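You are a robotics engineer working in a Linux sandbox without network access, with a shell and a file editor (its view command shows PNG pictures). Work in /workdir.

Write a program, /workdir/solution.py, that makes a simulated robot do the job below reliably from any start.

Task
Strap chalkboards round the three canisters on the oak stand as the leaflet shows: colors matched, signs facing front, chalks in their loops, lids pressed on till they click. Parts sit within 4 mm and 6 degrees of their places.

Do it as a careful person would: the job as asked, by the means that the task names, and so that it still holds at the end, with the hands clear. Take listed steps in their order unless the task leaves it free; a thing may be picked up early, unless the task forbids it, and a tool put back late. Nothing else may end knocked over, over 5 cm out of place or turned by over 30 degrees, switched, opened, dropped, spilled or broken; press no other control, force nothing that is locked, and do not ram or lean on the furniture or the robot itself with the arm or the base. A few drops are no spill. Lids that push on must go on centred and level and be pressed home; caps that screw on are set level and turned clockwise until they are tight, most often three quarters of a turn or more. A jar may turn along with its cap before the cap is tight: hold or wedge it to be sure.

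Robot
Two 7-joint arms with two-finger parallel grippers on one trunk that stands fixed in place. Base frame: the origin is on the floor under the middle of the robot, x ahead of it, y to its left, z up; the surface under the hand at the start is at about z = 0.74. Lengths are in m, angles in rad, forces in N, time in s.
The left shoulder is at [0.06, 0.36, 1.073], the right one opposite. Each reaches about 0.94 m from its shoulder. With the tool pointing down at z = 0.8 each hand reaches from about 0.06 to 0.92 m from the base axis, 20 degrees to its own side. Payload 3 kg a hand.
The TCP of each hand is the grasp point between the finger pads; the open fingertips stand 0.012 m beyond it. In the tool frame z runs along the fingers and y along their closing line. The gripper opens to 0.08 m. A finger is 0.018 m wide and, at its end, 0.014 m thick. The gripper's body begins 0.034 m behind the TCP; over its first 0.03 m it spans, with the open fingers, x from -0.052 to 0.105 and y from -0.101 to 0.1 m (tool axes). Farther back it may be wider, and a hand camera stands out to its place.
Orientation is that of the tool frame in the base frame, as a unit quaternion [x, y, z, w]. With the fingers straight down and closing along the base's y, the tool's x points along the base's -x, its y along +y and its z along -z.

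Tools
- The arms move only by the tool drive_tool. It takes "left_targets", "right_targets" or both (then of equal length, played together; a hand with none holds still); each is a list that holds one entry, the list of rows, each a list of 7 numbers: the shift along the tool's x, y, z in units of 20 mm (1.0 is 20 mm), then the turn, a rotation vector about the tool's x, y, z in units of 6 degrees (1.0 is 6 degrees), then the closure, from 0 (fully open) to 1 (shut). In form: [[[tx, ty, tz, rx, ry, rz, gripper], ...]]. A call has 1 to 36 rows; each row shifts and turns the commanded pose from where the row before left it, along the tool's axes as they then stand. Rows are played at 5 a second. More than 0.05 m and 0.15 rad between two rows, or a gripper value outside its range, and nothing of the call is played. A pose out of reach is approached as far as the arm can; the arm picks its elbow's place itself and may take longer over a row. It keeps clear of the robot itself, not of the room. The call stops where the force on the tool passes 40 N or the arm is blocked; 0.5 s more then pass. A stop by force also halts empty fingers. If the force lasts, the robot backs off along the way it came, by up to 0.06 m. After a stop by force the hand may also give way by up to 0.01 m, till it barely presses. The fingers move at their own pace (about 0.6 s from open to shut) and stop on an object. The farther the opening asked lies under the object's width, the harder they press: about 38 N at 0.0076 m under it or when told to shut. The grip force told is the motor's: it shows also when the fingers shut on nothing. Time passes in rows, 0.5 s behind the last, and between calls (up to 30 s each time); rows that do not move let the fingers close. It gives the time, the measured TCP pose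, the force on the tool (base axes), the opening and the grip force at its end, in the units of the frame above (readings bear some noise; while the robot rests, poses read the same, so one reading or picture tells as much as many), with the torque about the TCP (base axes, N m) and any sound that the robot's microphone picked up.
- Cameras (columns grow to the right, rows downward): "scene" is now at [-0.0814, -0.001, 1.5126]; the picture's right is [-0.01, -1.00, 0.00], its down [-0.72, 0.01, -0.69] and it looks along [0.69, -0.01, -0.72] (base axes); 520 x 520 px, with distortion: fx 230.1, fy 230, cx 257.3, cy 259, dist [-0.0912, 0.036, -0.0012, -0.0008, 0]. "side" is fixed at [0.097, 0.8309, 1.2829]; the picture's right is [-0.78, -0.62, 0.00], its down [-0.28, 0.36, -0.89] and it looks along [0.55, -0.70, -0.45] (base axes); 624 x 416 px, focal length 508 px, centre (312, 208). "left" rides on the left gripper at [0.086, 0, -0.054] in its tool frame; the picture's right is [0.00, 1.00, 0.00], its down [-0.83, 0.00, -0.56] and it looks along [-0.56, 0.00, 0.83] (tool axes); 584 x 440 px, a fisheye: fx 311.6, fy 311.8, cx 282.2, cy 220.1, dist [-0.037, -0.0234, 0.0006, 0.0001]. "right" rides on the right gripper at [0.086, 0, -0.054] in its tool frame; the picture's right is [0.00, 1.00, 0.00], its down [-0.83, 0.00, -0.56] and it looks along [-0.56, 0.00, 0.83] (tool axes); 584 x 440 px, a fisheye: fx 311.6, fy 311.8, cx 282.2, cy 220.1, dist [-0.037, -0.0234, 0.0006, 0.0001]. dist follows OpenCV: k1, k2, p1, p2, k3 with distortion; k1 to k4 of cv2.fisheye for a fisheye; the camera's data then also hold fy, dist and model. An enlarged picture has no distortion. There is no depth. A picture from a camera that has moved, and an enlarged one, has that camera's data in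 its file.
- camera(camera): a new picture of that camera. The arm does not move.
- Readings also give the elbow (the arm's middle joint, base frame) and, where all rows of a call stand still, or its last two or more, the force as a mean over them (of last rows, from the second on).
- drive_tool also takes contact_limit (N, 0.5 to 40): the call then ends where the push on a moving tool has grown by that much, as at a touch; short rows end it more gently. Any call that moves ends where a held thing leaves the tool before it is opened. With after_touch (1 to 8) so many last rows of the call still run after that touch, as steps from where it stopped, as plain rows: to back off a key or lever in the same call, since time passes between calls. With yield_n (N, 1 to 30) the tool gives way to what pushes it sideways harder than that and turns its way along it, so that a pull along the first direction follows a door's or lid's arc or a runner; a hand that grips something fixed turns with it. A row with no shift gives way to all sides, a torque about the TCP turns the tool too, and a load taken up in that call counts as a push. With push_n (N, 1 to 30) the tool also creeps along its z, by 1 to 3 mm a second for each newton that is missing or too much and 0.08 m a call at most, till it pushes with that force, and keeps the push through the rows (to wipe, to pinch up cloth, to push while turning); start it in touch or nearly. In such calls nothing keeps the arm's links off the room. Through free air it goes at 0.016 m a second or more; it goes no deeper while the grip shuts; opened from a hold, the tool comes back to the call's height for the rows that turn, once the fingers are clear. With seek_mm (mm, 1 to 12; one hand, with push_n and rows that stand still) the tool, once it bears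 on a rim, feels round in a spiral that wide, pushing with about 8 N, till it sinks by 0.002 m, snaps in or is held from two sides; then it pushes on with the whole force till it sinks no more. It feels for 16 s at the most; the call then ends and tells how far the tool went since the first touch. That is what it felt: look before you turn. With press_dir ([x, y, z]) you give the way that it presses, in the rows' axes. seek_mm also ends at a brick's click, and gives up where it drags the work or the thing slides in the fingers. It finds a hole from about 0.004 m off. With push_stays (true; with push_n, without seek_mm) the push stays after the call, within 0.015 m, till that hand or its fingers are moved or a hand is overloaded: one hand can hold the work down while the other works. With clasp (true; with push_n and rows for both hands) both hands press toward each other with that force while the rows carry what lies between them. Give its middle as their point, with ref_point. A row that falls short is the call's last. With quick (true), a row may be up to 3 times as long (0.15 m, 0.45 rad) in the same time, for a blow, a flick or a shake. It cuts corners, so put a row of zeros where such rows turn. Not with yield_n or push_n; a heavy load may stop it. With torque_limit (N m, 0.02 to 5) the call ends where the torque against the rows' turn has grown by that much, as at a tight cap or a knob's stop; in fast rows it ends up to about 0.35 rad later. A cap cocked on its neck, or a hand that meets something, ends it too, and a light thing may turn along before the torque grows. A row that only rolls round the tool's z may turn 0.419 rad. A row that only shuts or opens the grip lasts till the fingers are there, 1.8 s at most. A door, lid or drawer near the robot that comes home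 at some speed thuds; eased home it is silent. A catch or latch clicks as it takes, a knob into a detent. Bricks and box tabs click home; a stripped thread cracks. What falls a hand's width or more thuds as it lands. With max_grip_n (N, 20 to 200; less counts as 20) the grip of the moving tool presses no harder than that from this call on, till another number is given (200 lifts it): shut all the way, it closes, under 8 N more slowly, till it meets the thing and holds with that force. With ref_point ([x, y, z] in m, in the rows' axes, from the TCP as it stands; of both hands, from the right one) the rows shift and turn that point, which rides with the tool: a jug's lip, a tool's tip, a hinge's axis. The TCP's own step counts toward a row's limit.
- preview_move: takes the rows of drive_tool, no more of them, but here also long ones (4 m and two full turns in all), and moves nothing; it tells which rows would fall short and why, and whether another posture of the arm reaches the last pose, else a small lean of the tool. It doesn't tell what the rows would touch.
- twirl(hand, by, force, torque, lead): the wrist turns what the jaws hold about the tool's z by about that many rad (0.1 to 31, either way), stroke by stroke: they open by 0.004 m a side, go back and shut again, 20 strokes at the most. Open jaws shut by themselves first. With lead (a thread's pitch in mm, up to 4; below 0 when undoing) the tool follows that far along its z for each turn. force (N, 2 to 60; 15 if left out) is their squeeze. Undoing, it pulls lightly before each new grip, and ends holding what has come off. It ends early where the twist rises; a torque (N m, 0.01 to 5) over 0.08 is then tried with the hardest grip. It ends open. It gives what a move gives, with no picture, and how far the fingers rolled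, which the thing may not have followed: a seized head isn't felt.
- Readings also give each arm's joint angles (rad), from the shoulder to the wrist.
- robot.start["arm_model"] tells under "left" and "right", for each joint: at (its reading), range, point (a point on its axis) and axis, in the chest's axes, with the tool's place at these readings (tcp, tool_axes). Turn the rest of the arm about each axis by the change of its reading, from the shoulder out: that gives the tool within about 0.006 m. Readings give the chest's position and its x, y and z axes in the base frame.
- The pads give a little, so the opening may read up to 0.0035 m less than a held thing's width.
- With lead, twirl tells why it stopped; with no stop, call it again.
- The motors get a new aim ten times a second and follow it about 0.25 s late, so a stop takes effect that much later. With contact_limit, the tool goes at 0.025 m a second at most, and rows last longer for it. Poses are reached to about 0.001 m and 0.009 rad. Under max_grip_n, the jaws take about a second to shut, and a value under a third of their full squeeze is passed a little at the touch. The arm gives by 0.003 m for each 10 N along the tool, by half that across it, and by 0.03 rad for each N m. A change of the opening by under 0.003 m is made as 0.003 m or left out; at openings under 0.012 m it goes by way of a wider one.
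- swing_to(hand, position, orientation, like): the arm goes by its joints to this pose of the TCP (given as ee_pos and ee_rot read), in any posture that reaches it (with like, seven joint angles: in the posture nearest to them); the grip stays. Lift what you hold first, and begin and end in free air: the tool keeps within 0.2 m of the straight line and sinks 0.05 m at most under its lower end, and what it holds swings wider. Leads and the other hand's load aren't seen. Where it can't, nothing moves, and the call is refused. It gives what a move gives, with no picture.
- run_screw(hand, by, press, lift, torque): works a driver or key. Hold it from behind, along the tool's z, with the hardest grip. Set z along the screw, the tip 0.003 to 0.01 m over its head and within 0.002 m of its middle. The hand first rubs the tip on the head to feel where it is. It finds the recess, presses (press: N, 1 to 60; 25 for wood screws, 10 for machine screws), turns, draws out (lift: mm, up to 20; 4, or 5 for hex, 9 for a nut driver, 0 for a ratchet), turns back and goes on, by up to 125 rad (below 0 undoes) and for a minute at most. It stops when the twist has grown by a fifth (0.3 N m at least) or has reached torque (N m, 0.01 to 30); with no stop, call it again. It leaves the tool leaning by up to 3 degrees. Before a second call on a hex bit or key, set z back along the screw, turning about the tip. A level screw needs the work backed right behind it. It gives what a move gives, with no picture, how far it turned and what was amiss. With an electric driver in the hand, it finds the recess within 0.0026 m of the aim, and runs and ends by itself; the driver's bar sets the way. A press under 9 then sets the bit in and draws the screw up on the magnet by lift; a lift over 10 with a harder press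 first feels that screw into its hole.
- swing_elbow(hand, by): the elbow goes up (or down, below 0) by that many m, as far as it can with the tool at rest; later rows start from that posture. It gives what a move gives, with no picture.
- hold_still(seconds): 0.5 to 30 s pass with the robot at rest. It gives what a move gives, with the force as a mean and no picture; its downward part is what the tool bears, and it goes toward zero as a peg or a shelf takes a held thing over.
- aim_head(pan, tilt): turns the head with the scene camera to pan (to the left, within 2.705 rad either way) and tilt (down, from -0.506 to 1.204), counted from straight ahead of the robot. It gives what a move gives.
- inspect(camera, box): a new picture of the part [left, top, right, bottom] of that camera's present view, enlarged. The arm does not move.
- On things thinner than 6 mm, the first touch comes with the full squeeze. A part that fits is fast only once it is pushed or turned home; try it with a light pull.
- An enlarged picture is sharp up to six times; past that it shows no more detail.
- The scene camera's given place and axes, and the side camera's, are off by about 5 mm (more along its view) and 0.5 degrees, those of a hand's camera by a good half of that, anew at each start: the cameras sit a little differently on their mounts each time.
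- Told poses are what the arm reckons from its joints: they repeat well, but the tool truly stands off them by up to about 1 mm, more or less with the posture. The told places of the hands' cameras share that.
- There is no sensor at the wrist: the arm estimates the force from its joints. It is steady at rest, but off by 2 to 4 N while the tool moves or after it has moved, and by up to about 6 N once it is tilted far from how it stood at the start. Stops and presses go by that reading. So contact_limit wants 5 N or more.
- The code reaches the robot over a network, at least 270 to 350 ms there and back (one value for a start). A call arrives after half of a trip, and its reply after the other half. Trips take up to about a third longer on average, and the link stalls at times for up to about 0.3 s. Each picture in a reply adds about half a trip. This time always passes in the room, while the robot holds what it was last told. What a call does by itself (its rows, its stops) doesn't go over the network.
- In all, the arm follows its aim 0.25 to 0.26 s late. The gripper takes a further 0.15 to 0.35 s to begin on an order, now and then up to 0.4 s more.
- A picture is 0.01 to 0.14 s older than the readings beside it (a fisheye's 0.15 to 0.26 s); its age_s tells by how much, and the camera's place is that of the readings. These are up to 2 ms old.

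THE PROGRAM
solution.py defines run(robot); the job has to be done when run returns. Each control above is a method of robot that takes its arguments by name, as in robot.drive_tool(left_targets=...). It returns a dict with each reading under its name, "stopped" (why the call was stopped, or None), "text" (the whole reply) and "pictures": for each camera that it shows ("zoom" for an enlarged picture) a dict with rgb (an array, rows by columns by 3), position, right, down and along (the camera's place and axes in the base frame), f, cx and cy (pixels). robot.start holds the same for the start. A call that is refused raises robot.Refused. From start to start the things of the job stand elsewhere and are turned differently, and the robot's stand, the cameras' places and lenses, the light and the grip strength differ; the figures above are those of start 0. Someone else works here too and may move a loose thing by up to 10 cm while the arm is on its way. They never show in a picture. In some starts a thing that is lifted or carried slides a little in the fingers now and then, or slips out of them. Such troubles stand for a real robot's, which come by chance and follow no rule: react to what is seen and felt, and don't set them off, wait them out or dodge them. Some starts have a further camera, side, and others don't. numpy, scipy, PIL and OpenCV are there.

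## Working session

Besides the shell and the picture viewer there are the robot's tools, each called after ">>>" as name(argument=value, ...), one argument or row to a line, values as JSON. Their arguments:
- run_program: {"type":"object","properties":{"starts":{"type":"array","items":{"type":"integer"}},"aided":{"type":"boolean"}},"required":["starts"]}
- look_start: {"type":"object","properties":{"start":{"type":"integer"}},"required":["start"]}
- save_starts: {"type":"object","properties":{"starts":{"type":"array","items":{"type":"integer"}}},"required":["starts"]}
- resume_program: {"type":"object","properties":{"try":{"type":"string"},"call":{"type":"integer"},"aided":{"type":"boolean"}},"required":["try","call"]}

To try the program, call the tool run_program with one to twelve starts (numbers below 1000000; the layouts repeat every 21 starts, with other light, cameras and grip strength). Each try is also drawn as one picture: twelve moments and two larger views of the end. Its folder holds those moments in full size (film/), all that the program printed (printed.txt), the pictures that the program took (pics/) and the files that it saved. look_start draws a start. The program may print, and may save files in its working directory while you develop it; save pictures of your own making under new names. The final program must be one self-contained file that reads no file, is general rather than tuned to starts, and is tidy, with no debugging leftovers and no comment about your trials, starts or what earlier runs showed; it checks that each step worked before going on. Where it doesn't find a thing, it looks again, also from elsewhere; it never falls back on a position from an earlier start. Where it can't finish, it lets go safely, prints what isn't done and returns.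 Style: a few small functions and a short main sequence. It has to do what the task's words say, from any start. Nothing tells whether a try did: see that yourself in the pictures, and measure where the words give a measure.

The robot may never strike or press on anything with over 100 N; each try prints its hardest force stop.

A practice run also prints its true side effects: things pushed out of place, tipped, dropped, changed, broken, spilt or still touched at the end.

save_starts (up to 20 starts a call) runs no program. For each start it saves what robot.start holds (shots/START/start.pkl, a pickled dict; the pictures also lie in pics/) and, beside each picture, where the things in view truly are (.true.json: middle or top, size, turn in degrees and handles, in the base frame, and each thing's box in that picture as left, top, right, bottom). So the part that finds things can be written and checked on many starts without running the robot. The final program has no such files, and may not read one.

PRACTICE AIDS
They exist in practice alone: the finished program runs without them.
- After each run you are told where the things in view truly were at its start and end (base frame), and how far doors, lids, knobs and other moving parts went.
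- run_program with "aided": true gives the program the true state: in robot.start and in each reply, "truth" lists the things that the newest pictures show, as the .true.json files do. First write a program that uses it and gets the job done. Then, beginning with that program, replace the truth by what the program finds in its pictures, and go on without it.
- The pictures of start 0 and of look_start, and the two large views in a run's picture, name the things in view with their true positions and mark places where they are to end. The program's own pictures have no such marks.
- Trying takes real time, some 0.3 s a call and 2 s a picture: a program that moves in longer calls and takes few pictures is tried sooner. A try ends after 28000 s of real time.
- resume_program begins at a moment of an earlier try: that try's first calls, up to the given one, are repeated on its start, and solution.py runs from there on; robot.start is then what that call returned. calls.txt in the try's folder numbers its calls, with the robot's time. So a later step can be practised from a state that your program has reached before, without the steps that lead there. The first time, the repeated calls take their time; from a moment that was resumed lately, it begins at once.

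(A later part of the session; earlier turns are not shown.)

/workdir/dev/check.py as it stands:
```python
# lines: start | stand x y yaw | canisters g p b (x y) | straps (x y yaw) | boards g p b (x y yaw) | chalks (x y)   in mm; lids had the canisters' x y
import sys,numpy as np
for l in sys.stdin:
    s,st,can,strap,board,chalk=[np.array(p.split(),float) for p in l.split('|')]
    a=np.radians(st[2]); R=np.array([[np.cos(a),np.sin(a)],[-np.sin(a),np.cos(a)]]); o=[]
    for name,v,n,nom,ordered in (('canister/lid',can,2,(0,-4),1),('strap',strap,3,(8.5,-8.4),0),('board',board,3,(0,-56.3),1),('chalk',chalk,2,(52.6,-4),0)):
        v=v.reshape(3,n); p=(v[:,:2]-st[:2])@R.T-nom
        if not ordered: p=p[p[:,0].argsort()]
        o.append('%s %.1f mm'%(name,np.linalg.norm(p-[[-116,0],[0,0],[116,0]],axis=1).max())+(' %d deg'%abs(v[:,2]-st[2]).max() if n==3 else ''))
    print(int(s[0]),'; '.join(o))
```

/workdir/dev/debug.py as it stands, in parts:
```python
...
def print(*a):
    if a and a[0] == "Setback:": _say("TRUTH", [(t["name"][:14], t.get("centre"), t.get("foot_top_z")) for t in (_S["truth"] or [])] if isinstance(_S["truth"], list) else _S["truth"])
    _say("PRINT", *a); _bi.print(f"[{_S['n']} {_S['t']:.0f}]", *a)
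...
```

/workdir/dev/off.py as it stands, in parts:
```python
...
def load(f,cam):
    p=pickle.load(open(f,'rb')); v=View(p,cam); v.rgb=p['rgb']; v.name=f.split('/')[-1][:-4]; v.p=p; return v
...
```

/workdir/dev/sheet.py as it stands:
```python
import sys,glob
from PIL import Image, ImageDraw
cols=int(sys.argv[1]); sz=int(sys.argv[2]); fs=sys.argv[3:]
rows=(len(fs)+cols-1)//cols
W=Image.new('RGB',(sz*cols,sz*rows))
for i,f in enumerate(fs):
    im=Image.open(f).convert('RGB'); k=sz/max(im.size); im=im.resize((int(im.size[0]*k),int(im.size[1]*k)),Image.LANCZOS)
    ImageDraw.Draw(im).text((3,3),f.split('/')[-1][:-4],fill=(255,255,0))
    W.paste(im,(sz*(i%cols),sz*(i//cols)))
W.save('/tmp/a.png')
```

```bash
cd /workdir
python3 dev/check.py <<'E'
212|791 -169 -97|800 -54 787 -168 772 -285|782 -175 -97 795 -62 -97 766 -292 -98|748 -47 -97 734 -161 -97 719 -278 -98|793 -107 780 -220 764 -336
213|735 -14 -98|747 101 730 -14 716 -128|712 -135 -97 742 94 -97 725 -21 -98|695 107 -97 678 -7 -98 664 -121 -97|740 49 710 -180 722 -66
214|777 -73 -89|772 42 772 -73 774 -189|768 -81 -90 768 34 -91 769 -198 -90|720 43 -91 719 -74 -90 721 -190 -90|774 -242 772 -126 771 -10
215|803 -60 -89|798 56 799 -58 800 -175|797 -183 -90 794 48 -89 795 -65 -90|746 55 -89 746 -57 -90 748 -175 -90|801 -227 799 3 799 -109
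216|722 -84 -103|745 29 719 -84 692 -197|687 -204 -103 740 22 -102 714 -91 -103|695 41 -102 668 -72 -103 642 -185 -103|680 -248 708 -136 734 -22
217|824 36 -87|814 151 820 35 826 -80|811 142 -86 816 27 -86 821 -88 -86|762 146 -86 767 31 -86 772 -83 -86|819 97 828 -133 823 -16
218|718 -190 -76|686 -77 715 -191 744 -303|742 -311 -75 714 -200 -76 684 -86 -75|635 -91 -75 665 -205 -76 693 -316 -75|699 -128 729 -243 757 -353
219|690 -143 -85|675 -28 686 -144 696 -260|693 -268 -84 672 -36 -85 681 -151 -85|623 -32 -85 632 -148 -85 644 -265 -84|701 -312 689 -196 681 -80
220|813 -48 -88|806 68 808 -47 813 -163|808 -171 -88 802 60 -89 804 -55 -88|754 66 -89 755 -50 -88 760 -165 -88|807 15 815 -215 809 -100
221|768 -117 -91|764 0 764 -117 763 -233|759 -241 -91 761 -8 -90 760 -125 -90|713 0 -90 712 -116 -90 711 -233 -91|762 -286 764 -170 765 -53
222|724 -30 -90|720 86 720 -31 721 -147|715 -39 -90 716 78 -91 716 -155 -90|668 87 -91 667 -31 -90 667 -147 -90|719 35 720 -200 719 -84
223|828 -139 -85|813 -23 825 -140 836 -254|833 -262 -86 810 -31 -85 822 -148 -85|761 -28 -85 773 -145 -85 784 -258 -86|818 -76 830 -192 840 -305
E
python3 - <<'E'
import json,glob
L=[(f[-13:-10].strip('/'),json.load(open(f))['position']) for f in sorted(glob.glob('/workdir/runs/027_start223/pics/*_zoom.json'))]
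print('; '.join(f"{n}:{'H' if p[2]>1.4 else '%.2f,%.2f,%.2f'%tuple(p)}" for n,p in L if 360<int(n)<520))
E
```

```text
212 canister/lid 1.6 mm; strap 1.6 mm 1 deg; board 2.1 mm 1 deg; chalk 2.5 mm
213 canister/lid 1.2 mm; strap 2.9 mm 1 deg; board 1.8 mm 1 deg; chalk 2.5 mm
214 canister/lid 1.4 mm; strap 1.8 mm 2 deg; board 1.7 mm 2 deg; chalk 2.0 mm
215 canister/lid 2.1 mm; strap 3.7 mm 1 deg; board 4.0 mm 1 deg; chalk 3.8 mm
216 canister/lid 1.3 mm; strap 2.2 mm 1 deg; board 1.9 mm 1 deg; chalk 2.4 mm
217 canister/lid 0.8 mm; strap 1.4 mm 1 deg; board 2.9 mm 1 deg; chalk 3.1 mm
218 canister/lid 1.9 mm; strap 2.7 mm 1 deg; board 2.1 mm 1 deg; chalk 2.6 mm
219 canister/lid 1.1 mm; strap 1.8 mm 1 deg; board 1.9 mm 1 deg; chalk 1.6 mm
220 canister/lid 1.5 mm; strap 2.0 mm 1 deg; board 1.7 mm 1 deg; chalk 2.0 mm
221 canister/lid 2.2 mm; strap 1.6 mm 1 deg; board 1.7 mm 1 deg; chalk 1.1 mm
222 canister/lid 1.4 mm; strap 0.8 mm 1 deg; board 1.2 mm 1 deg; chalk 1.9 mm
223 canister/lid 2.1 mm; strap 3.1 mm 1 deg; board 2.5 mm 1 deg; chalk 2.6 mm
361:H; 362:H; 363:H; 366:0.94,0.30,0.92; 378:H; 379:H; 380:H; 383:0.69,0.27,1.01; 385:0.68,0.12,1.01; 390:0.69,0.23,0.98; 393:0.65,0.18,1.03; 398:0.87,0.16,0.91; 404:0.85,-0.04,0.98; 405:0.85,-0.04,0.98; 413:0.87,-0.05,1.00; 414:0.87,-0.05,1.00; 417:H; 418:H; 419:H; 422:0.67,0.28,0.92; 428:0.85,-0.16,0.99; 429:0.85,-0.16,0.99; 436:0.85,-0.16,0.99; 437:0.85,-0.16,0.99; 440:0.65,0.27,0.89; 449:H; 450:H; 451:H; 455:0.60,0.37,1.01; 457:0.51,0.22,1.01; 462:0.49,0.33,0.98; 464:0.64,0.24,1.03; 470:0.67,0.29,0.91; 476:0.86,-0.16,0.98; 477:0.86,-0.16,0.98; 484:0.88,-0.17,1.00; 485:0.88,-0.17,1.00; 488:H; 489:H; 490:H; 494:0.72,0.34,0.88; 504:H; 505:H; 506:H; 509:0.71,0.33,1.01; 511:0.62,0.19,1.01; 517:0.60,0.30,0.98; 519:0.65,0.23,1.03
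```

```bash
cd /workdir && cmp solution.py dev/solution_run026_final.py && echo same && wc -l solution.py && python3 -m py_compile solution.py && echo ok && grep -nE "open\(|pickle|truth|np\.load|imread|imwrite|np\.save" solution.py; grep -nE "#" solution.py | head -80
```

```text
same
1461 solution.py
ok
21:# ---------------------------------------------------------------- poses
68:# ---------------------------------------------------------------- solids
162:# ---------------------------------------------------------------- the parts
166:# One stroke of each board's lettering, to tell which way is up.
270:# core, size: height and radius of the patch with the part's telling colour. grain: the step of a search.
271:# turns: the ways it may face, as seen from the camera; a round part has only one. entry: how deep it is slid
272:# into its place, and drop: how far it then sinks by itself. hover: where it is held, off that place, to be
273:# measured. height, support: how high over the table and on what it waits. offers: the grasps by which it is
274:# lifted from lying flat and held out to the other hand. rescues: those that only get it out of a tight spot.
344:# ---------------------------------------------------------------- pictures
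346:# Hue, saturation and brightness of each colour, with the table top taken as white.
412:BEST_VIEW = 1 / 0.05 ** 2  # the most weight that one picture gets, since the models are not exact
556:# ---------------------------------------------------------------- the robot
683:# ---------------------------------------------------------------- planning
686:JAW_ROOM = 12  # how much wider than a part the fingers open
687:RUN_UP = 26  # from how far off they slide onto it
688:MARGINS = (4.5, 0), (1.5, 15), (0, 25)  # the room kept round the palm, and the cost of keeping no more than that
856:# ---------------------------------------------------------------- knowing where things are
861:# From where a hand looks at a part to calibrate its camera: yaw, roll, lean, distance and aim past the part.
1198:# ---------------------------------------------------------------- moving parts
1457:        for parts in steps + steps:  # the second pass makes up for anything that was left or came undone
```

```bash
cd /workdir && ls; ls -d */027* 027* 2>/dev/null
```

```text
__pycache__
dev
log.txt
pics
runs
shots
solution.py
src
start0
summ.py
runs/027_start212
runs/027_start213
runs/027_start214
runs/027_start215
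runs/027_start216
runs/027_start217
runs/027_start218
runs/027_start219
runs/027_start220
runs/027_start221
runs/027_start222
runs/027_start223
```

```bash
cd /workdir && ls runs/027_start223 && ls runs/027_start223/pics | awk -F_ '$1>=420 && $1<=445' | grep png; cat runs/027_start223/printed.txt; sed -n '420,446p' runs/027_start223/calls.txt | cut -c1-220
```

```text
calls.txt
film
film.png
pics
printed.txt
solution.py
422_zoom.png
428_zoom.png
429_zoom.png
436_zoom.png
437_zoom.png
440_zoom.png
Setback: the canister (pink) is not where it was seen
Setback: the left arm was stopped: stopped in row 15 (left hand): the held thing left the tool; the commanded pose is now the measured one
Setback: the lid (pink) would not go into its place
Setback: the left arm was stopped: stopped in row 7 (left hand): the held thing left the tool; the commanded pose is now the measured one
The set is complete.
420 778.9 s drive_tool
421 782.2 s swing_to
422 787.1 s swing_to
423 789.1 s drive_tool
424 789.4 s inspect
425 790.8 s drive_tool
426 792.8 s drive_tool
427 795.0 s drive_tool
428 796.8 s drive_tool
429 802.4 s drive_tool
430 802.7 s inspect
431 803.2 s inspect
432 806.0 s drive_tool
433 808.3 s drive_tool
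434 811.9 s drive_tool
435 816.2 s drive_tool
436 818.2 s drive_tool
437 820.2 s drive_tool
438 820.5 s inspect
439 821.1 s inspect
440 822.8 s drive_tool
441 826.2 s swing_to
442 826.5 s inspect
443 827.0 s inspect
444 827.5 s inspect
445 832.4 s swing_to
446 834.4 s drive_tool
```

```bash
cd /workdir && cat dev/check.py; echo ------; cat dev/sum.py | head -60; ls runs/027_start215
```

```text
# lines: start | stand x y yaw | canisters g p b (x y) | straps (x y yaw) | boards g p b (x y yaw) | chalks (x y)   in mm; lids had the canisters' x y
import sys,numpy as np
for l in sys.stdin:
    s,st,can,strap,board,chalk=[np.array(p.split(),float) for p in l.split('|')]
    a=np.radians(st[2]); R=np.array([[np.cos(a),np.sin(a)],[-np.sin(a),np.cos(a)]]); o=[]
    for name,v,n,nom,ordered in (('canister/lid',can,2,(0,-4),1),('strap',strap,3,(8.5,-8.4),0),('board',board,3,(0,-56.3),1),('chalk',chalk,2,(52.6,-4),0)):
        v=v.reshape(3,n); p=(v[:,:2]-st[:2])@R.T-nom
        if not ordered: p=p[p[:,0].argsort()]
        o.append('%s %.1f mm'%(name,np.linalg.norm(p-[[-116,0],[0,0],[116,0]],axis=1).max())+(' %d deg'%abs(v[:,2]-st[2]).max() if n==3 else ''))
    print(int(s[0]),'; '.join(o))
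------
# sum.py RUNS... : per run one line of anything unusual, and the final true errors in the stand's frame
import sys,re,ast,numpy as np
for run in sys.argv[1:]:
    o=[]; cur=''; worst=0; fin=''; chain={}
    for l in open(run+'/log.txt'):
        n=l[1:l.index(' ',4 if l[1]==' ' else 1)].strip() if l[0]=='[' else ''; l=l[l.find(']')+1:].strip()
        if l.startswith('PLAN'):
            m=re.match(r'PLAN_PART (\w+) ?\(?(\w?)',l); cur=f'{m[1][:6]}-{m[2]}'
        elif l.startswith('MISFIT'):
            if 'False' in l: o.append(f'{n} {cur} MISFIT '+re.sub(' +',' ',l.split('False')[1]))
            else: worst=max(worst,float(l.split()[3]))
        elif l.startswith('LOWER False'): o.append(f'{n} {cur} CATCH%.0f'%float(re.findall(r'[-\d.]+',l.split('off')[1])[2]))
        elif l.startswith('MEAS'):
            v=np.array(re.search(r'\[(.*)\]',l)[1].split(),float)
            if abs(v[[0,2]]).max()>3 or abs(v[3:]).max()>4: o.append(f'{n} {cur} SLID'+str(v[[0,2,4]].round().tolist()).replace(' ','').replace('.0',''))
        elif l.startswith('PRINT') and 'complete' not in l: o.append(f'{n} {cur} !!'+('SLIP' if 'left the tool' in l else l[6:].replace('Setback: the ','')[:70]))
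        elif 'STOP' in l and 'passed its limit' in l or 'blocked' in l: o.append(f'{n} {cur} FORCE')
        elif l.startswith('CHAIN'):
            v=np.array(re.search(r'\[(.*?)\]',l)[1].split(),float); k=l.split()[1]; k=k[:2]+k[-1]; chain[k]=max(chain.get(k,0),np.linalg.norm(v))
        elif l.startswith('FINAL') and len(l)>10:
            T=ast.literal_eval(l[6:]); st=[t for t in T if 'stand' in t[0]][0]; a=np.radians(st[2]); R=np.array([[np.cos(a),np.sin(a)],[-np.sin(a),np.cos(a)]])
            nominal={'canister':(0,-4,795),'strap':(8.5,-8.4,811),'chalkboard':(0,-56.3,820),'lid':(0,-4,851),'chalk':(52.6,-4,836)}; e={}
            for name,c,yaw,tilt in T:
                k=name.split()[-1]
                if k in nominal:
                    p=R@(np.subtract(c[:2],st[1][:2])*1e3)-nominal[k][:2]; xs=[{'green':-116,'pink':0,'blue':116}[name.split()[0]]] if name.split()[0] in('green','pink','blue') else (-116,0,116)
                    d=min(np.linalg.norm([p[0]-x,p[1],c[2]*1e3-nominal[k][2]]) for x in xs); an=abs((yaw-st[2]+180)%360-180) if k in('strap','chalkboard') else 0
                    e[k]=np.maximum(e.get(k,0),[d,an,tilt or 0])
            fin=f'{len(T)} seen; '+' '.join('%s %.1f/%d/%d'%(k[:2]+k[-1],*v) for k,v in e.items())
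    print(run.split('/')[-1],'worst %.1f'%worst,fin,'| own',' '.join('%.1f'%v for v in chain.values())); 
    if o: print('    ',' | '.join(o))
calls.txt
film
film.png
pics
printed.txt
solution.py
```

```bash
cd /workdir && P=runs/027_start223/pics && python3 dev/sheet.py 2 500 $P/428_zoom.png $P/429_zoom.png $P/436_zoom.png $P/437_zoom.png; sed -n '1198,1461p' solution.py
```

```text
# ---------------------------------------------------------------- moving parts

def holding(arm, grasp):
    return max(0.9 * grasp.width - 3, 1.2) < arm.gap < grasp.width + 3


def look_at(arm, part, pose=None):
    pose = part.pose if pose is None else pose
    return arm.look(carry(pose, part.middle), min(part.radius + 12, 130))


def feel_toward(arm, goal, within):
    """Moves slowly to a pose and makes sure of arriving; tells whether the way was free."""
    for _ in range(4):
        if arm.move(goal, step=5, contact_limit=7):
            return False
        if np.abs(to_step(inverse(goal) @ arm.tcp)).max() < within:
            break
    return True


def pick(cell, part, plan):
    """Measures the part from close by and takes it; gives its pose in the hand."""
    arm, grasp, views = plan.arm, plan.grasp, []
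    part.pose, arm.opening = plan.start, grasp.width + JAW_ROOM
    run_up, upright = shift(*RUN_UP * way_out(part.pose, grasp)), slant(part.pose) < 20
    if part.kind is BOARD and upright:
        facing = turn(z=bearing(part.pose[:2, 0]) + 90) @ DOWN @ turn(y=-10)
        views.append(look_from(cell, arm, part.pose[:3, 3], facing, 170, 60))
        arm.go(shift(z=34) @ run_up @ part.pose @ grasp.pose)
    else:
        cell.travel(arm, shift(z=34) @ run_up @ part.pose @ grasp.pose)
    views.append(look_at(arm, part))
    if not measure(cell, part, views, (4, 4, 0.7, 1.5, 1.5, 6) if part.kind.support else RESTING):
        raise Setback(f"the {part.name} is not where it was seen")
    tcp = part.pose @ grasp.pose
    arm.go(run_up @ tcp, within=0.8)
    if not feel_toward(arm, tcp, 1.5) and distance(arm.tcp, tcp) > 6:
        raise Setback(f"the fingers met something above the {part.name}")
    x, _, z, _, pivot, _ = to_step(inverse(arm.tcp) @ tcp)
    arm.grip(0)
    if not holding(arm, grasp):
        raise Setback(f"the fingers did not get the {part.name}")
    part.inserted = False
    if part.taken_from is None:
        part.taken_from = part.pose
    return from_step([x, 0, z, 0, pivot, 0]) @ inverse(grasp.pose)


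def measure_in_hand(cell, arm, part, hold):
    """The part's pose in the hand. It may have slid down or pivoted between the fingers, which is believed only if
    the picture fits that clearly better."""
    view, best, best_hold = look_at(arm, part, arm.tcp @ hold), 0, hold
    guesses = [(0, 0, 0, (0.6, 0.8, 0.6, 0.7, 1.2, 0.6))]
    guesses += [(slide, 0, 0.06, (0.6, 0.8, 3, 0.7, 1.2, 0.6)) for slide in (2, 6, 10)]
    guesses += [(slide, pivot, 0.2, (3, 0.8, 3, 0.7, 6, 0.6))
                for slide, pivot in product((0, 5, 10), (0, 8, -8, 16, -16, 26, -26))]
    for slide, pivot, doubt, slack in guesses:
        if best < 0.85 - doubt:
            part.pose = shift(z=-slide) @ arm.tcp @ turn(y=pivot) @ hold
            share = refine(cell, part, [view], slack, arm.tcp)
            if share - doubt > best:
                best, best_hold = share - doubt, inverse(arm.tcp) @ part.pose
    return best_hold


def lower(arm, tcp, entry):
    """Slides the held part down into its place; tells whether it got all the way."""
    if feel_toward(arm, shift(z=entry + 4) @ tcp, 0.45):
        arm.move(shift(z=-1.5) @ tcp, step=2, contact_limit=6)
    return arm.tcp[2, 3] < tcp[2, 3] + (3 if 0 < entry < 10 else 5)


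def press(arm):
    """Presses a lid down, harder and harder, until it clicks."""
    for force in (21, 27, 33, 40):
        if not arm.clicked:
            arm.move(shift(z=-40) @ arm.aim, step=1.2, contact_limit=force)
    return arm.clicked


def measure_host(cell, arm, host, goal):
    view = arm.look(goal[:3, 3], 130) if host is cell.stand else look_at(arm, host)
    return measure(cell, host, [view], (4, 4, 1, 0.6, 0.6, 3))


def square_up(arm, strap):
    """Turns a strap that has come to face aside back to the front, by the part that is held in it."""
    angle = bearing(strap.error()[:2, 0])
    if abs(angle) > 1.6:
        back = strap.pose @ turn(z=-angle) @ inverse(strap.pose)
        if feel_toward(arm, back @ arm.aim, 0.8):
            strap.pose = back @ strap.pose


def place(cell, part, plan, host, hold):
    """Measures the held part and its host from one standpoint and sets the one on the other, or on the table.
    If it catches, it is tried again, and then a little to each side. Tells whether it went in."""
    arm, goal, kind = plan.arm, plan.goal, part.kind
    entry = kind.entry if host or kind.support and slant(goal) < 10 else 0
    seat = inverse(host.pose) @ goal if host else None
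    for attempt, nudge in enumerate(((0, 0), (0, 0), (1.6, 0), (-1.6, 0), (0, 1), (0, -1))):
        hover = hover_over(part, goal) @ inverse(hold)
        if attempt:
            arm.go(shift(z=max(hover[2, 3] - arm.aim[2, 3], 0)) @ arm.aim, hover, step=8)
        else:
            cell.bring(arm, hover, part, hold)
        if not holding(arm, plan.grasp):
            raise Setback(f"the {part.name} slipped out of the fingers")
        hold = measure_in_hand(cell, arm, part, hold)
        if host:
            if not measure_host(cell, arm, host, goal):
                return False
            goal = host.pose @ seat
        arm.clicked, tcp = False, goal @ inverse(hold)
        tcp[:2, 3] += tcp[:2, :2] @ nudge
        if lower(arm, tcp, entry) and (kind is not LID or not host or press(arm)):
            if host and host.kind is STRAP:
                square_up(arm, host)
            part.pose = shift(z=-kind.drop) @ host.pose @ seat if host else goal
            return True
    return False


def let_go(arm, grasp):
    way = way_out(arm.tcp @ inverse(grasp.pose), grasp)
    arm.grip(grasp.width + JAW_ROOM)
    arm.go(*(shift(*offset) @ arm.aim for offset in (5 * way, RUN_UP * way, RUN_UP * way + [0, 0, 30])), step=15)


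def accept(part):
    """Counts a part as placed if it was put into its place and has just been seen there, facing the front."""
    if part.inserted and part.pose is not None:
        if part.round:
            part.pose = min((part.pose @ symmetry for symmetry in part.symmetries), key=slant)
            part.pose = part.pose @ turn(z=-bearing(part.error()[:2, 0]))
        offset = np.linalg.norm(carry(part.error(), part.middle) - part.middle)
        askew = max(abs(bearing(p.error()[:2, 0])) for p in (part, part.host) if p.host)
        part.mark(offset < 3.5 and slant(part.error()) < 5 and askew < 3)
    return part.placed


def withdraw(cell, plan):
    plan.arm.grip(plan.grasp.width + JAW_ROOM)
    plan.arm.go(plan.arm.aim @ shift(z=-90), step=15)
    cell.park(plan.arm)


def hand_over(cell, part, plan, hold):
    """Holds the part out until the other hand has it too; gives its pose in that hand."""
    giver, onward = plan.arm, plan.onward
    cell.bring(giver, plan.goal @ inverse(hold), part, hold)
    start = giver.tcp @ measure_in_hand(cell, giver, part, hold) @ inverse(plan.goal) @ onward.start
    try:
        cell.travel(onward.arm, start @ shift(z=130) @ onward.grasp.pose)
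        return pick(cell, part, onward._replace(start=start))
    except Setback:
        withdraw(cell, onward)
        raise


def lift_and(action, cell, part, plan, *details):
    """Lifts the part and gives the result of an action with it; a setback is passed on only when the hand is empty."""
    try:
        plan.arm.go(shift(z=5) @ plan.arm.aim, shift(z=45) @ plan.arm.aim, step=12)
        return action(cell, part, plan, *details)
    except Setback as setback:
        if not holding(plan.arm, plan.grasp):
            raise
        print("Setback:", setback)
        return None


def move_part(cell, part, plan, host):
    """Takes a part and sets it down as planned; if that fails, it is put back."""
    try:
        hold, origin = pick(cell, part, plan), part.pose
        if plan.onward and (taken := lift_and(hand_over, cell, part, plan, hold)) is not None:
            first, plan, hold, origin = plan, plan.onward, taken, part.taken_from
            withdraw(cell, first)
        if plan.onward or not lift_and(place, cell, part, plan, host, hold):
            lift_and(place, cell, part, plan._replace(goal=origin), None, hold)
            raise Setback(f"the {part.name} would not go into its place")
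    except Setback:
        part.failures.append(plan)
        raise
    finally:
        part.left_at = plan.arm.tcp[:3, 3]
        let_go(plan.arm, plan.grasp)
    part.inserted = bool(host) and host is part.host
    if host:
        seat = inverse(host.pose) @ part.pose
        measure_host(cell, plan.arm, host, part.pose)
        part.pose = host.pose @ seat
    seen = measure(cell, part, [look_at(plan.arm, part)], (2, 2, 1.5, 2, 2, 3))
    if seen and (accept(part) or not part.inserted and slant(part.pose) < 20):
        part.left_at = None


def ready_twins(cell, part):
    return [twin for twin in cell.twins(part) if twin.pose is not None and twin.left_at is None]


def choose_twin(cell, part, goal):
    """Of several parts that are alike, the one that is easiest to bring to the goal becomes this part."""
    twins = ready_twins(cell, part)
    other = min(twins, key=lambda twin: plan_move(cell, twin, twin.pose, goal).cost) if len(twins) > 1 else twins[0]
    part.pose, part.taken_from, other.pose, other.taken_from = other.pose, other.taken_from, part.pose, part.taken_from


def advance(cell, part):
    """Looks the table over and makes the next move that brings the part to its place; tells whether it is there."""
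    survey(cell)
    if part.left_at is not None or not ready_twins(cell, part):
        hunt(cell, part)
    if part is cell.stand:
        part.placed = part.pose[0, 1] > 0.7
    if accept(part):
        return True
    if part is cell.stand:
        plan, host = plan_turn(cell, part), None
    else:
        goal = shift(z=part.kind.drop) @ part.host.pose @ part.seat
        if part.left_at is None:
            choose_twin(cell, part, goal)
        plan, host = plan_part(cell, part, goal)
    if plan.arm is None:
        raise Standstill(f"no hand can take the {part.name} to its place")
    move_part(cell, part, plan, host)
    return part.placed


def persist(robot, action, tries):
    """Repeats an action until it tells of success. A fit that has gone astray counts as a setback too."""
    for attempt in range(tries):
        try:
            if action(attempt):
                return True
        except (Setback, robot.Refused, ValueError) as setback:
            print("Setback:", setback)
            if isinstance(setback, Standstill):
                break
    return False


def do_step(robot, cell, parts):
    """Goes round a step's parts several times, since one that can't be had may be free once the others are placed."""
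    for _ in range(3):
        due = [part for part in parts if not part.placed and (part.host is None or part.host.placed)]
        for part in due:
            persist(robot, lambda _: advance(cell, part), 5)
        if due:
            persist(robot, lambda _: review(cell), 3)


def run(robot):
    cell = Cell(robot)
    steps = [list(parts) for _, parts in groupby(cell.parts, key=lambda part: part.kind.name)]
    if persist(robot, lambda attempt: calibrate(cell, attempt), 6):
        for parts in steps + steps:  # the second pass makes up for anything that was left or came undone
            do_step(robot, cell, parts)
    persist(robot, lambda _: cell.park() or True, 3)
    left = [part.name for part in cell.parts if not part.placed]
    print("Not done: " + ", ".join(left) if left else "The set is complete.")
```

View /tmp/a.png

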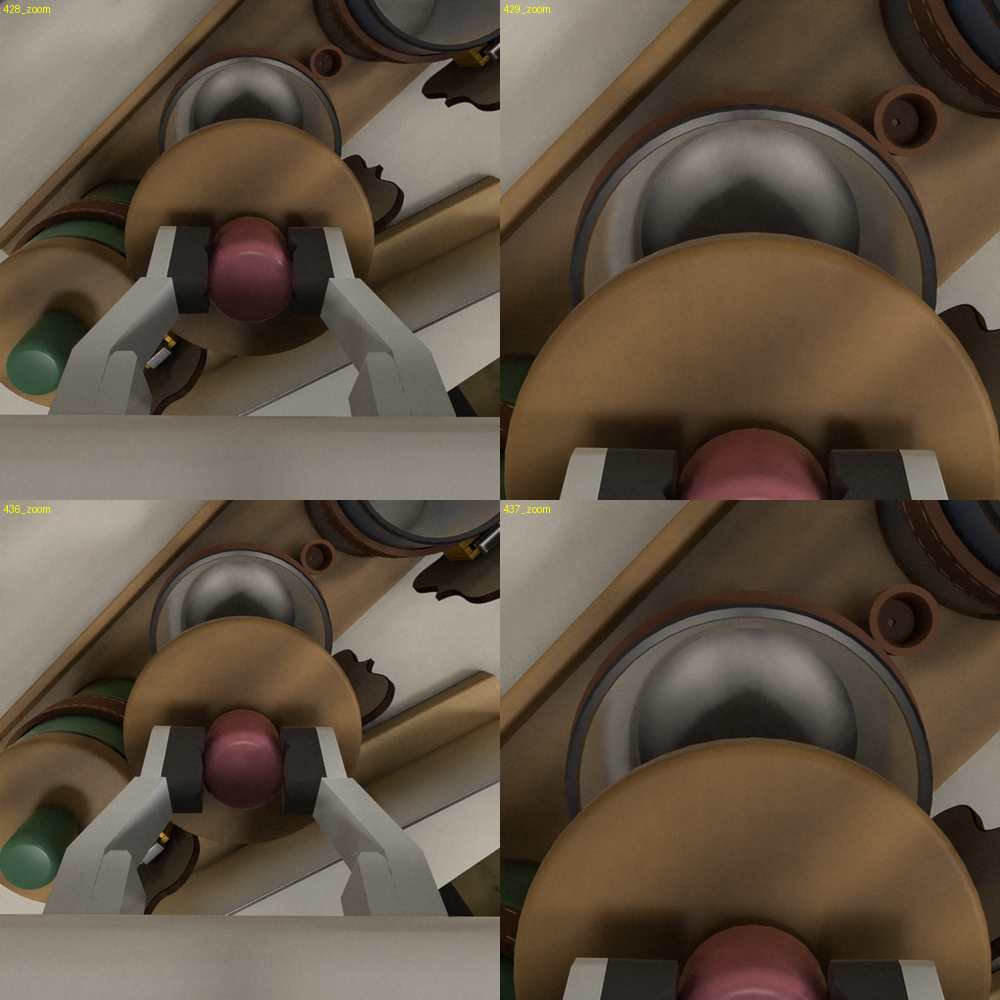

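```bash
cd /workdir && ls runs/027_start223/film runs/027_start215/film; ls runs/027_start223/pics | grep png | awk -F_ '$1>=400 && $1<=500' | tr '\n' ' '; echo; sed -n '405,500p' runs/027_start223/calls.txt | awk '{printf "%s:%s(%s) ", $1,$4,$2}'; echo; cat runs/027_start215/printed.txt; tail -5 log.txt | cut -c1-300
```

```text
runs/027_start215/film:
00_0s.png
01_45s.png
02_69s.png
03_124s.png
04_161s.png
05_201s.png
06_260s.png
07_331s.png
08_408s.png
09_563s.png
10_702s.png
11_851s.png

runs/027_start223/film:
00_0s.png
01_57s.png
02_81s.png
03_137s.png
04_201s.png
05_254s.png
06_354s.png
07_446s.png
08_609s.png
09_832s.png
10_931s.png
11_1087s.png
404_zoom.png 405_zoom.png 413_zoom.png 414_zoom.png 417_zoom.png 418_zoom.png 419_zoom.png 422_zoom.png 428_zoom.png 429_zoom.png 436_zoom.png 437_zoom.png 440_zoom.png 449_zoom.png 450_zoom.png 451_zoom.png 455_zoom.png 457_zoom.png 462_zoom.png 464_zoom.png 470_zoom.png 476_zoom.png 477_zoom.png 484_zoom.png 485_zoom.png 488_zoom.png 489_zoom.png 490_zoom.png 494_zoom.png 
405:inspect(744.0) 406:inspect(744.5) 407:inspect(744.9) 408:swing_to(748.6) 409:drive_tool(750.6) 410:inspect(750.9) 411:drive_tool(753.1) 412:inspect(753.4) 413:drive_tool(754.8) 414:swing_to(758.5) 415:swing_to(772.1) 416:drive_tool(773.6) 417:inspect(773.9) 418:drive_tool(776.2) 419:inspect(776.5) 420:drive_tool(778.9) 421:swing_to(782.2) 422:swing_to(787.1) 423:drive_tool(789.1) 424:inspect(789.4) 425:drive_tool(790.8) 426:drive_tool(792.8) 427:drive_tool(795.0) 428:drive_tool(796.8) 429:drive_tool(802.4) 430:inspect(802.7) 431:inspect(803.2) 432:drive_tool(806.0) 433:drive_tool(808.3) 434:drive_tool(811.9) 435:drive_tool(816.2) 436:drive_tool(818.2) 437:drive_tool(820.2) 438:inspect(820.5) 439:inspect(821.1) 440:drive_tool(822.8) 441:swing_to(826.2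) 442:inspect(826.5) 443:inspect(827.0) 444:inspect(827.5) 445:swing_to(832.4) 446:drive_tool(834.4) 447:inspect(834.7) 448:drive_tool(836.1) 449:drive_tool(838.1) 450:drive_tool(840.3) 451:drive_tool(842.2) 452:drive_tool(844.3) 453:drive_tool(846.7) 454:drive_tool(849.5) 455:drive_tool(851.1) 456:swing_to(854.1) 457:inspect(854.4) 458:inspect(854.9) 459:inspect(855.4) 460:swing_to(859.8) 461:drive_tool(861.6) 462:inspect(862.0) 463:drive_tool(864.1) 464:inspect(864.5) 465:drive_tool(865.8) 466:swing_to(869.0) 467:swing_to(879.7) 468:drive_tool(881.9) 469:inspect(882.2) 470:drive_tool(884.4) 471:inspect(884.7) 472:drive_tool(886.3) 473:swing_to(890.1) 474:swing_to(895.5) 475:drive_tool(898.1) 476:inspect(898.4) 477:drive_tool(899.8) 478:drive_tool(901.8) 479:drive_tool(903.8) 480:drive_tool(905.6) 481:drive_tool(908.2) 482:inspect(908.5) 483:drive_tool(911.5) 484:drive_tool(912.5) 485:drive_tool(914.0) 486:drive_tool(916.2) 487:drive_tool(918.2) 488:inspect(918.5) 489:drive_tool(920.6) 490:swing_to(924.2) 491:inspect(924.5) 492:inspect(925.0) 493:inspect(925.4) 494:swing_to(930.8) 495:drive_tool(933.4) 496:inspect(933.7) 497:drive_tool(935.1) 498:drive_tool(936.1) 499:drive_tool(938.1) 500:drive_tool(940.5) 
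Setback: the lid (pink) is not where it was seen
The set is complete.
```

View /workdir/runs/027_start215/film.png

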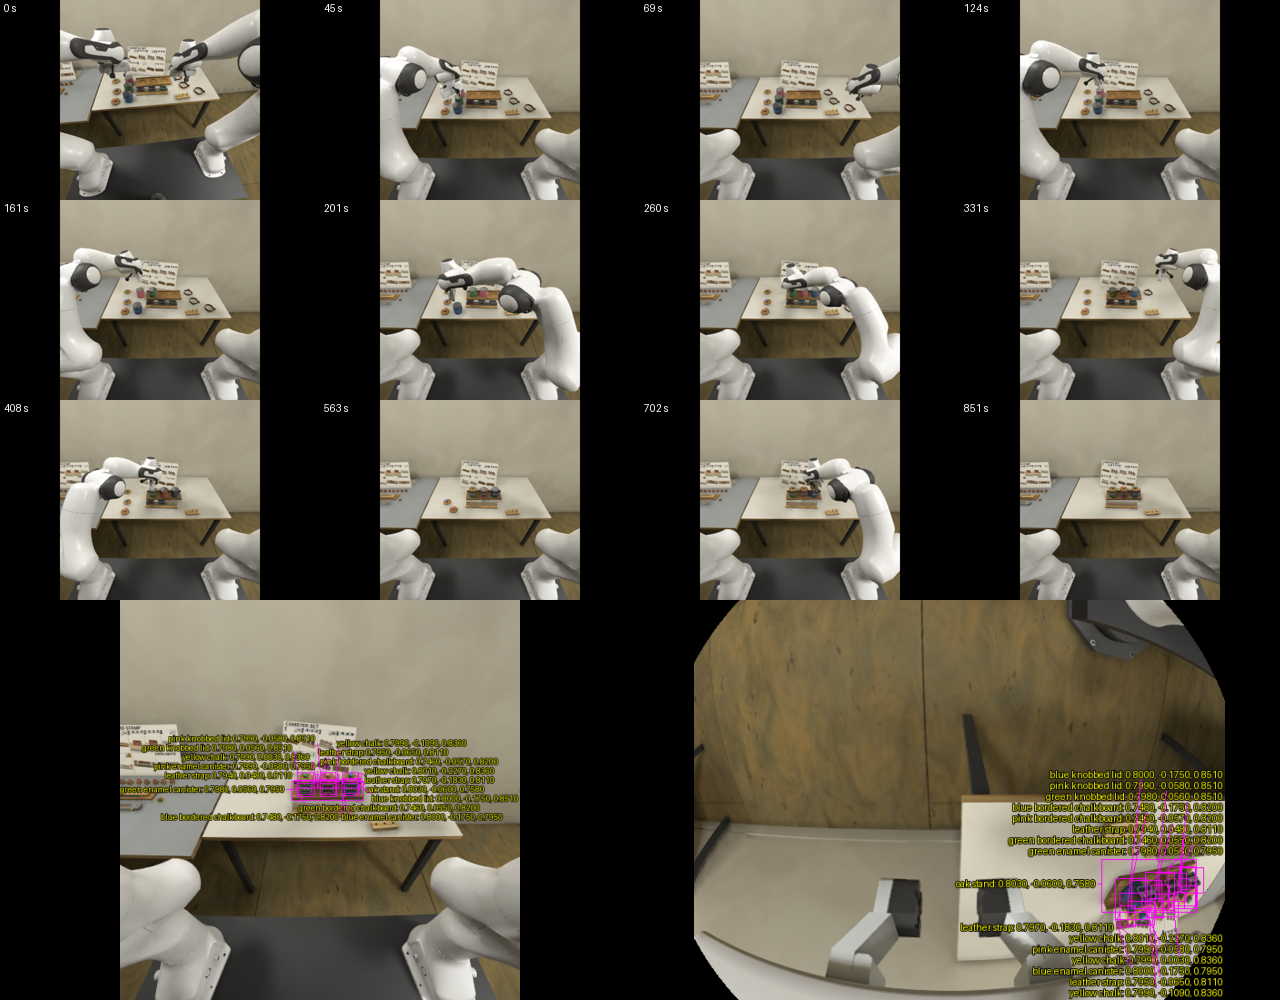

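View /workdir/runs/027_start223/film.png

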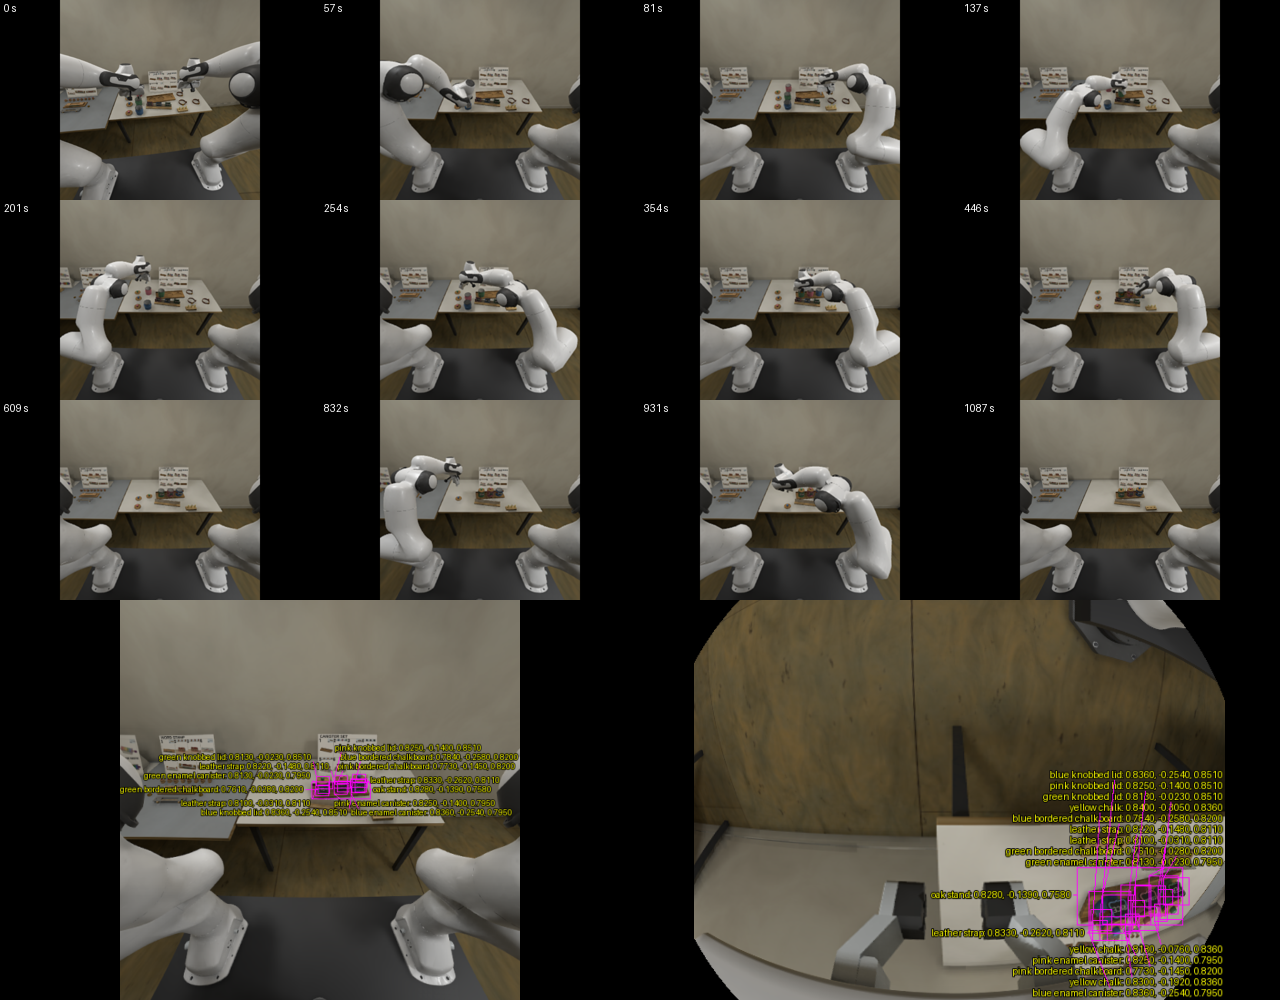

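```bash
cd /workdir && for d in runs/026_* runs/027_*; do cmp -s $d/solution.py solution.py || echo "DIFFERENT $d"; echo "$(basename $d): slips=$(grep -cE 'left the tool|slipped out' $d/printed.txt) | $(grep -vE 'left the tool|slipped out' $d/printed.txt | sed 's/Setback: //' | sort | uniq -c | sed 's/^ *//' | tr '\n' ';' | cut -c1-330)"; done; echo; cat runs/026_*/printed.txt runs/027_*/printed.txt | grep -cE 'left the tool|slipped out'; cat runs/026_*/printed.txt runs/027_*/printed.txt | grep -c 'The set is complete'
```

```text
026_start200: slips=0 | 1 The set is complete.;
026_start201: slips=2 | 1 The set is complete.;
026_start202: slips=0 | 1 The set is complete.;
026_start203: slips=1 | 1 Not done: canister (blue), strap (blue), chalkboard (blue), lid (blue), chalk (blue);6 the canister (blue) was not found;1 the canister (pink) is not where it was seen;
026_start204: slips=0 | 1 The set is complete.;1 the lid (pink) would not go into its place;1 the strap (pink) is not where it was seen;
026_start205: slips=0 | 1 The set is complete.;
026_start206: slips=4 | 1 The set is complete.;
026_start207: slips=0 | 1 The set is complete.;1 the lid (green) is not where it was seen;
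026_start208: slips=2 | 1 The set is complete.;
026_start209: slips=0 | 1 The set is complete.;
026_start210: slips=0 | 1 The set is complete.;
026_start211: slips=0 | 1 The set is complete.;
027_start212: slips=0 | 1 The set is complete.;1 the lid (pink) is not where it was seen;
027_start213: slips=0 | 1 The set is complete.;
027_start214: slips=0 | 1 The set is complete.;
027_start215: slips=0 | 1 The set is complete.;1 the lid (pink) is not where it was seen;
027_start216: slips=0 | 1 The set is complete.;
027_start217: slips=3 | 1 The set is complete.;
027_start218: slips=0 | 1 The set is complete.;
027_start219: slips=0 | 1 The set is complete.;
027_start220: slips=1 | 1 The set is complete.;
027_start221: slips=2 | 1 The set is complete.;
027_start222: slips=1 | 1 The set is complete.;
027_start223: slips=2 | 1 The set is complete.;1 the canister (pink) is not where it was seen;1 the lid (pink) would not go into its place;

18
23
```

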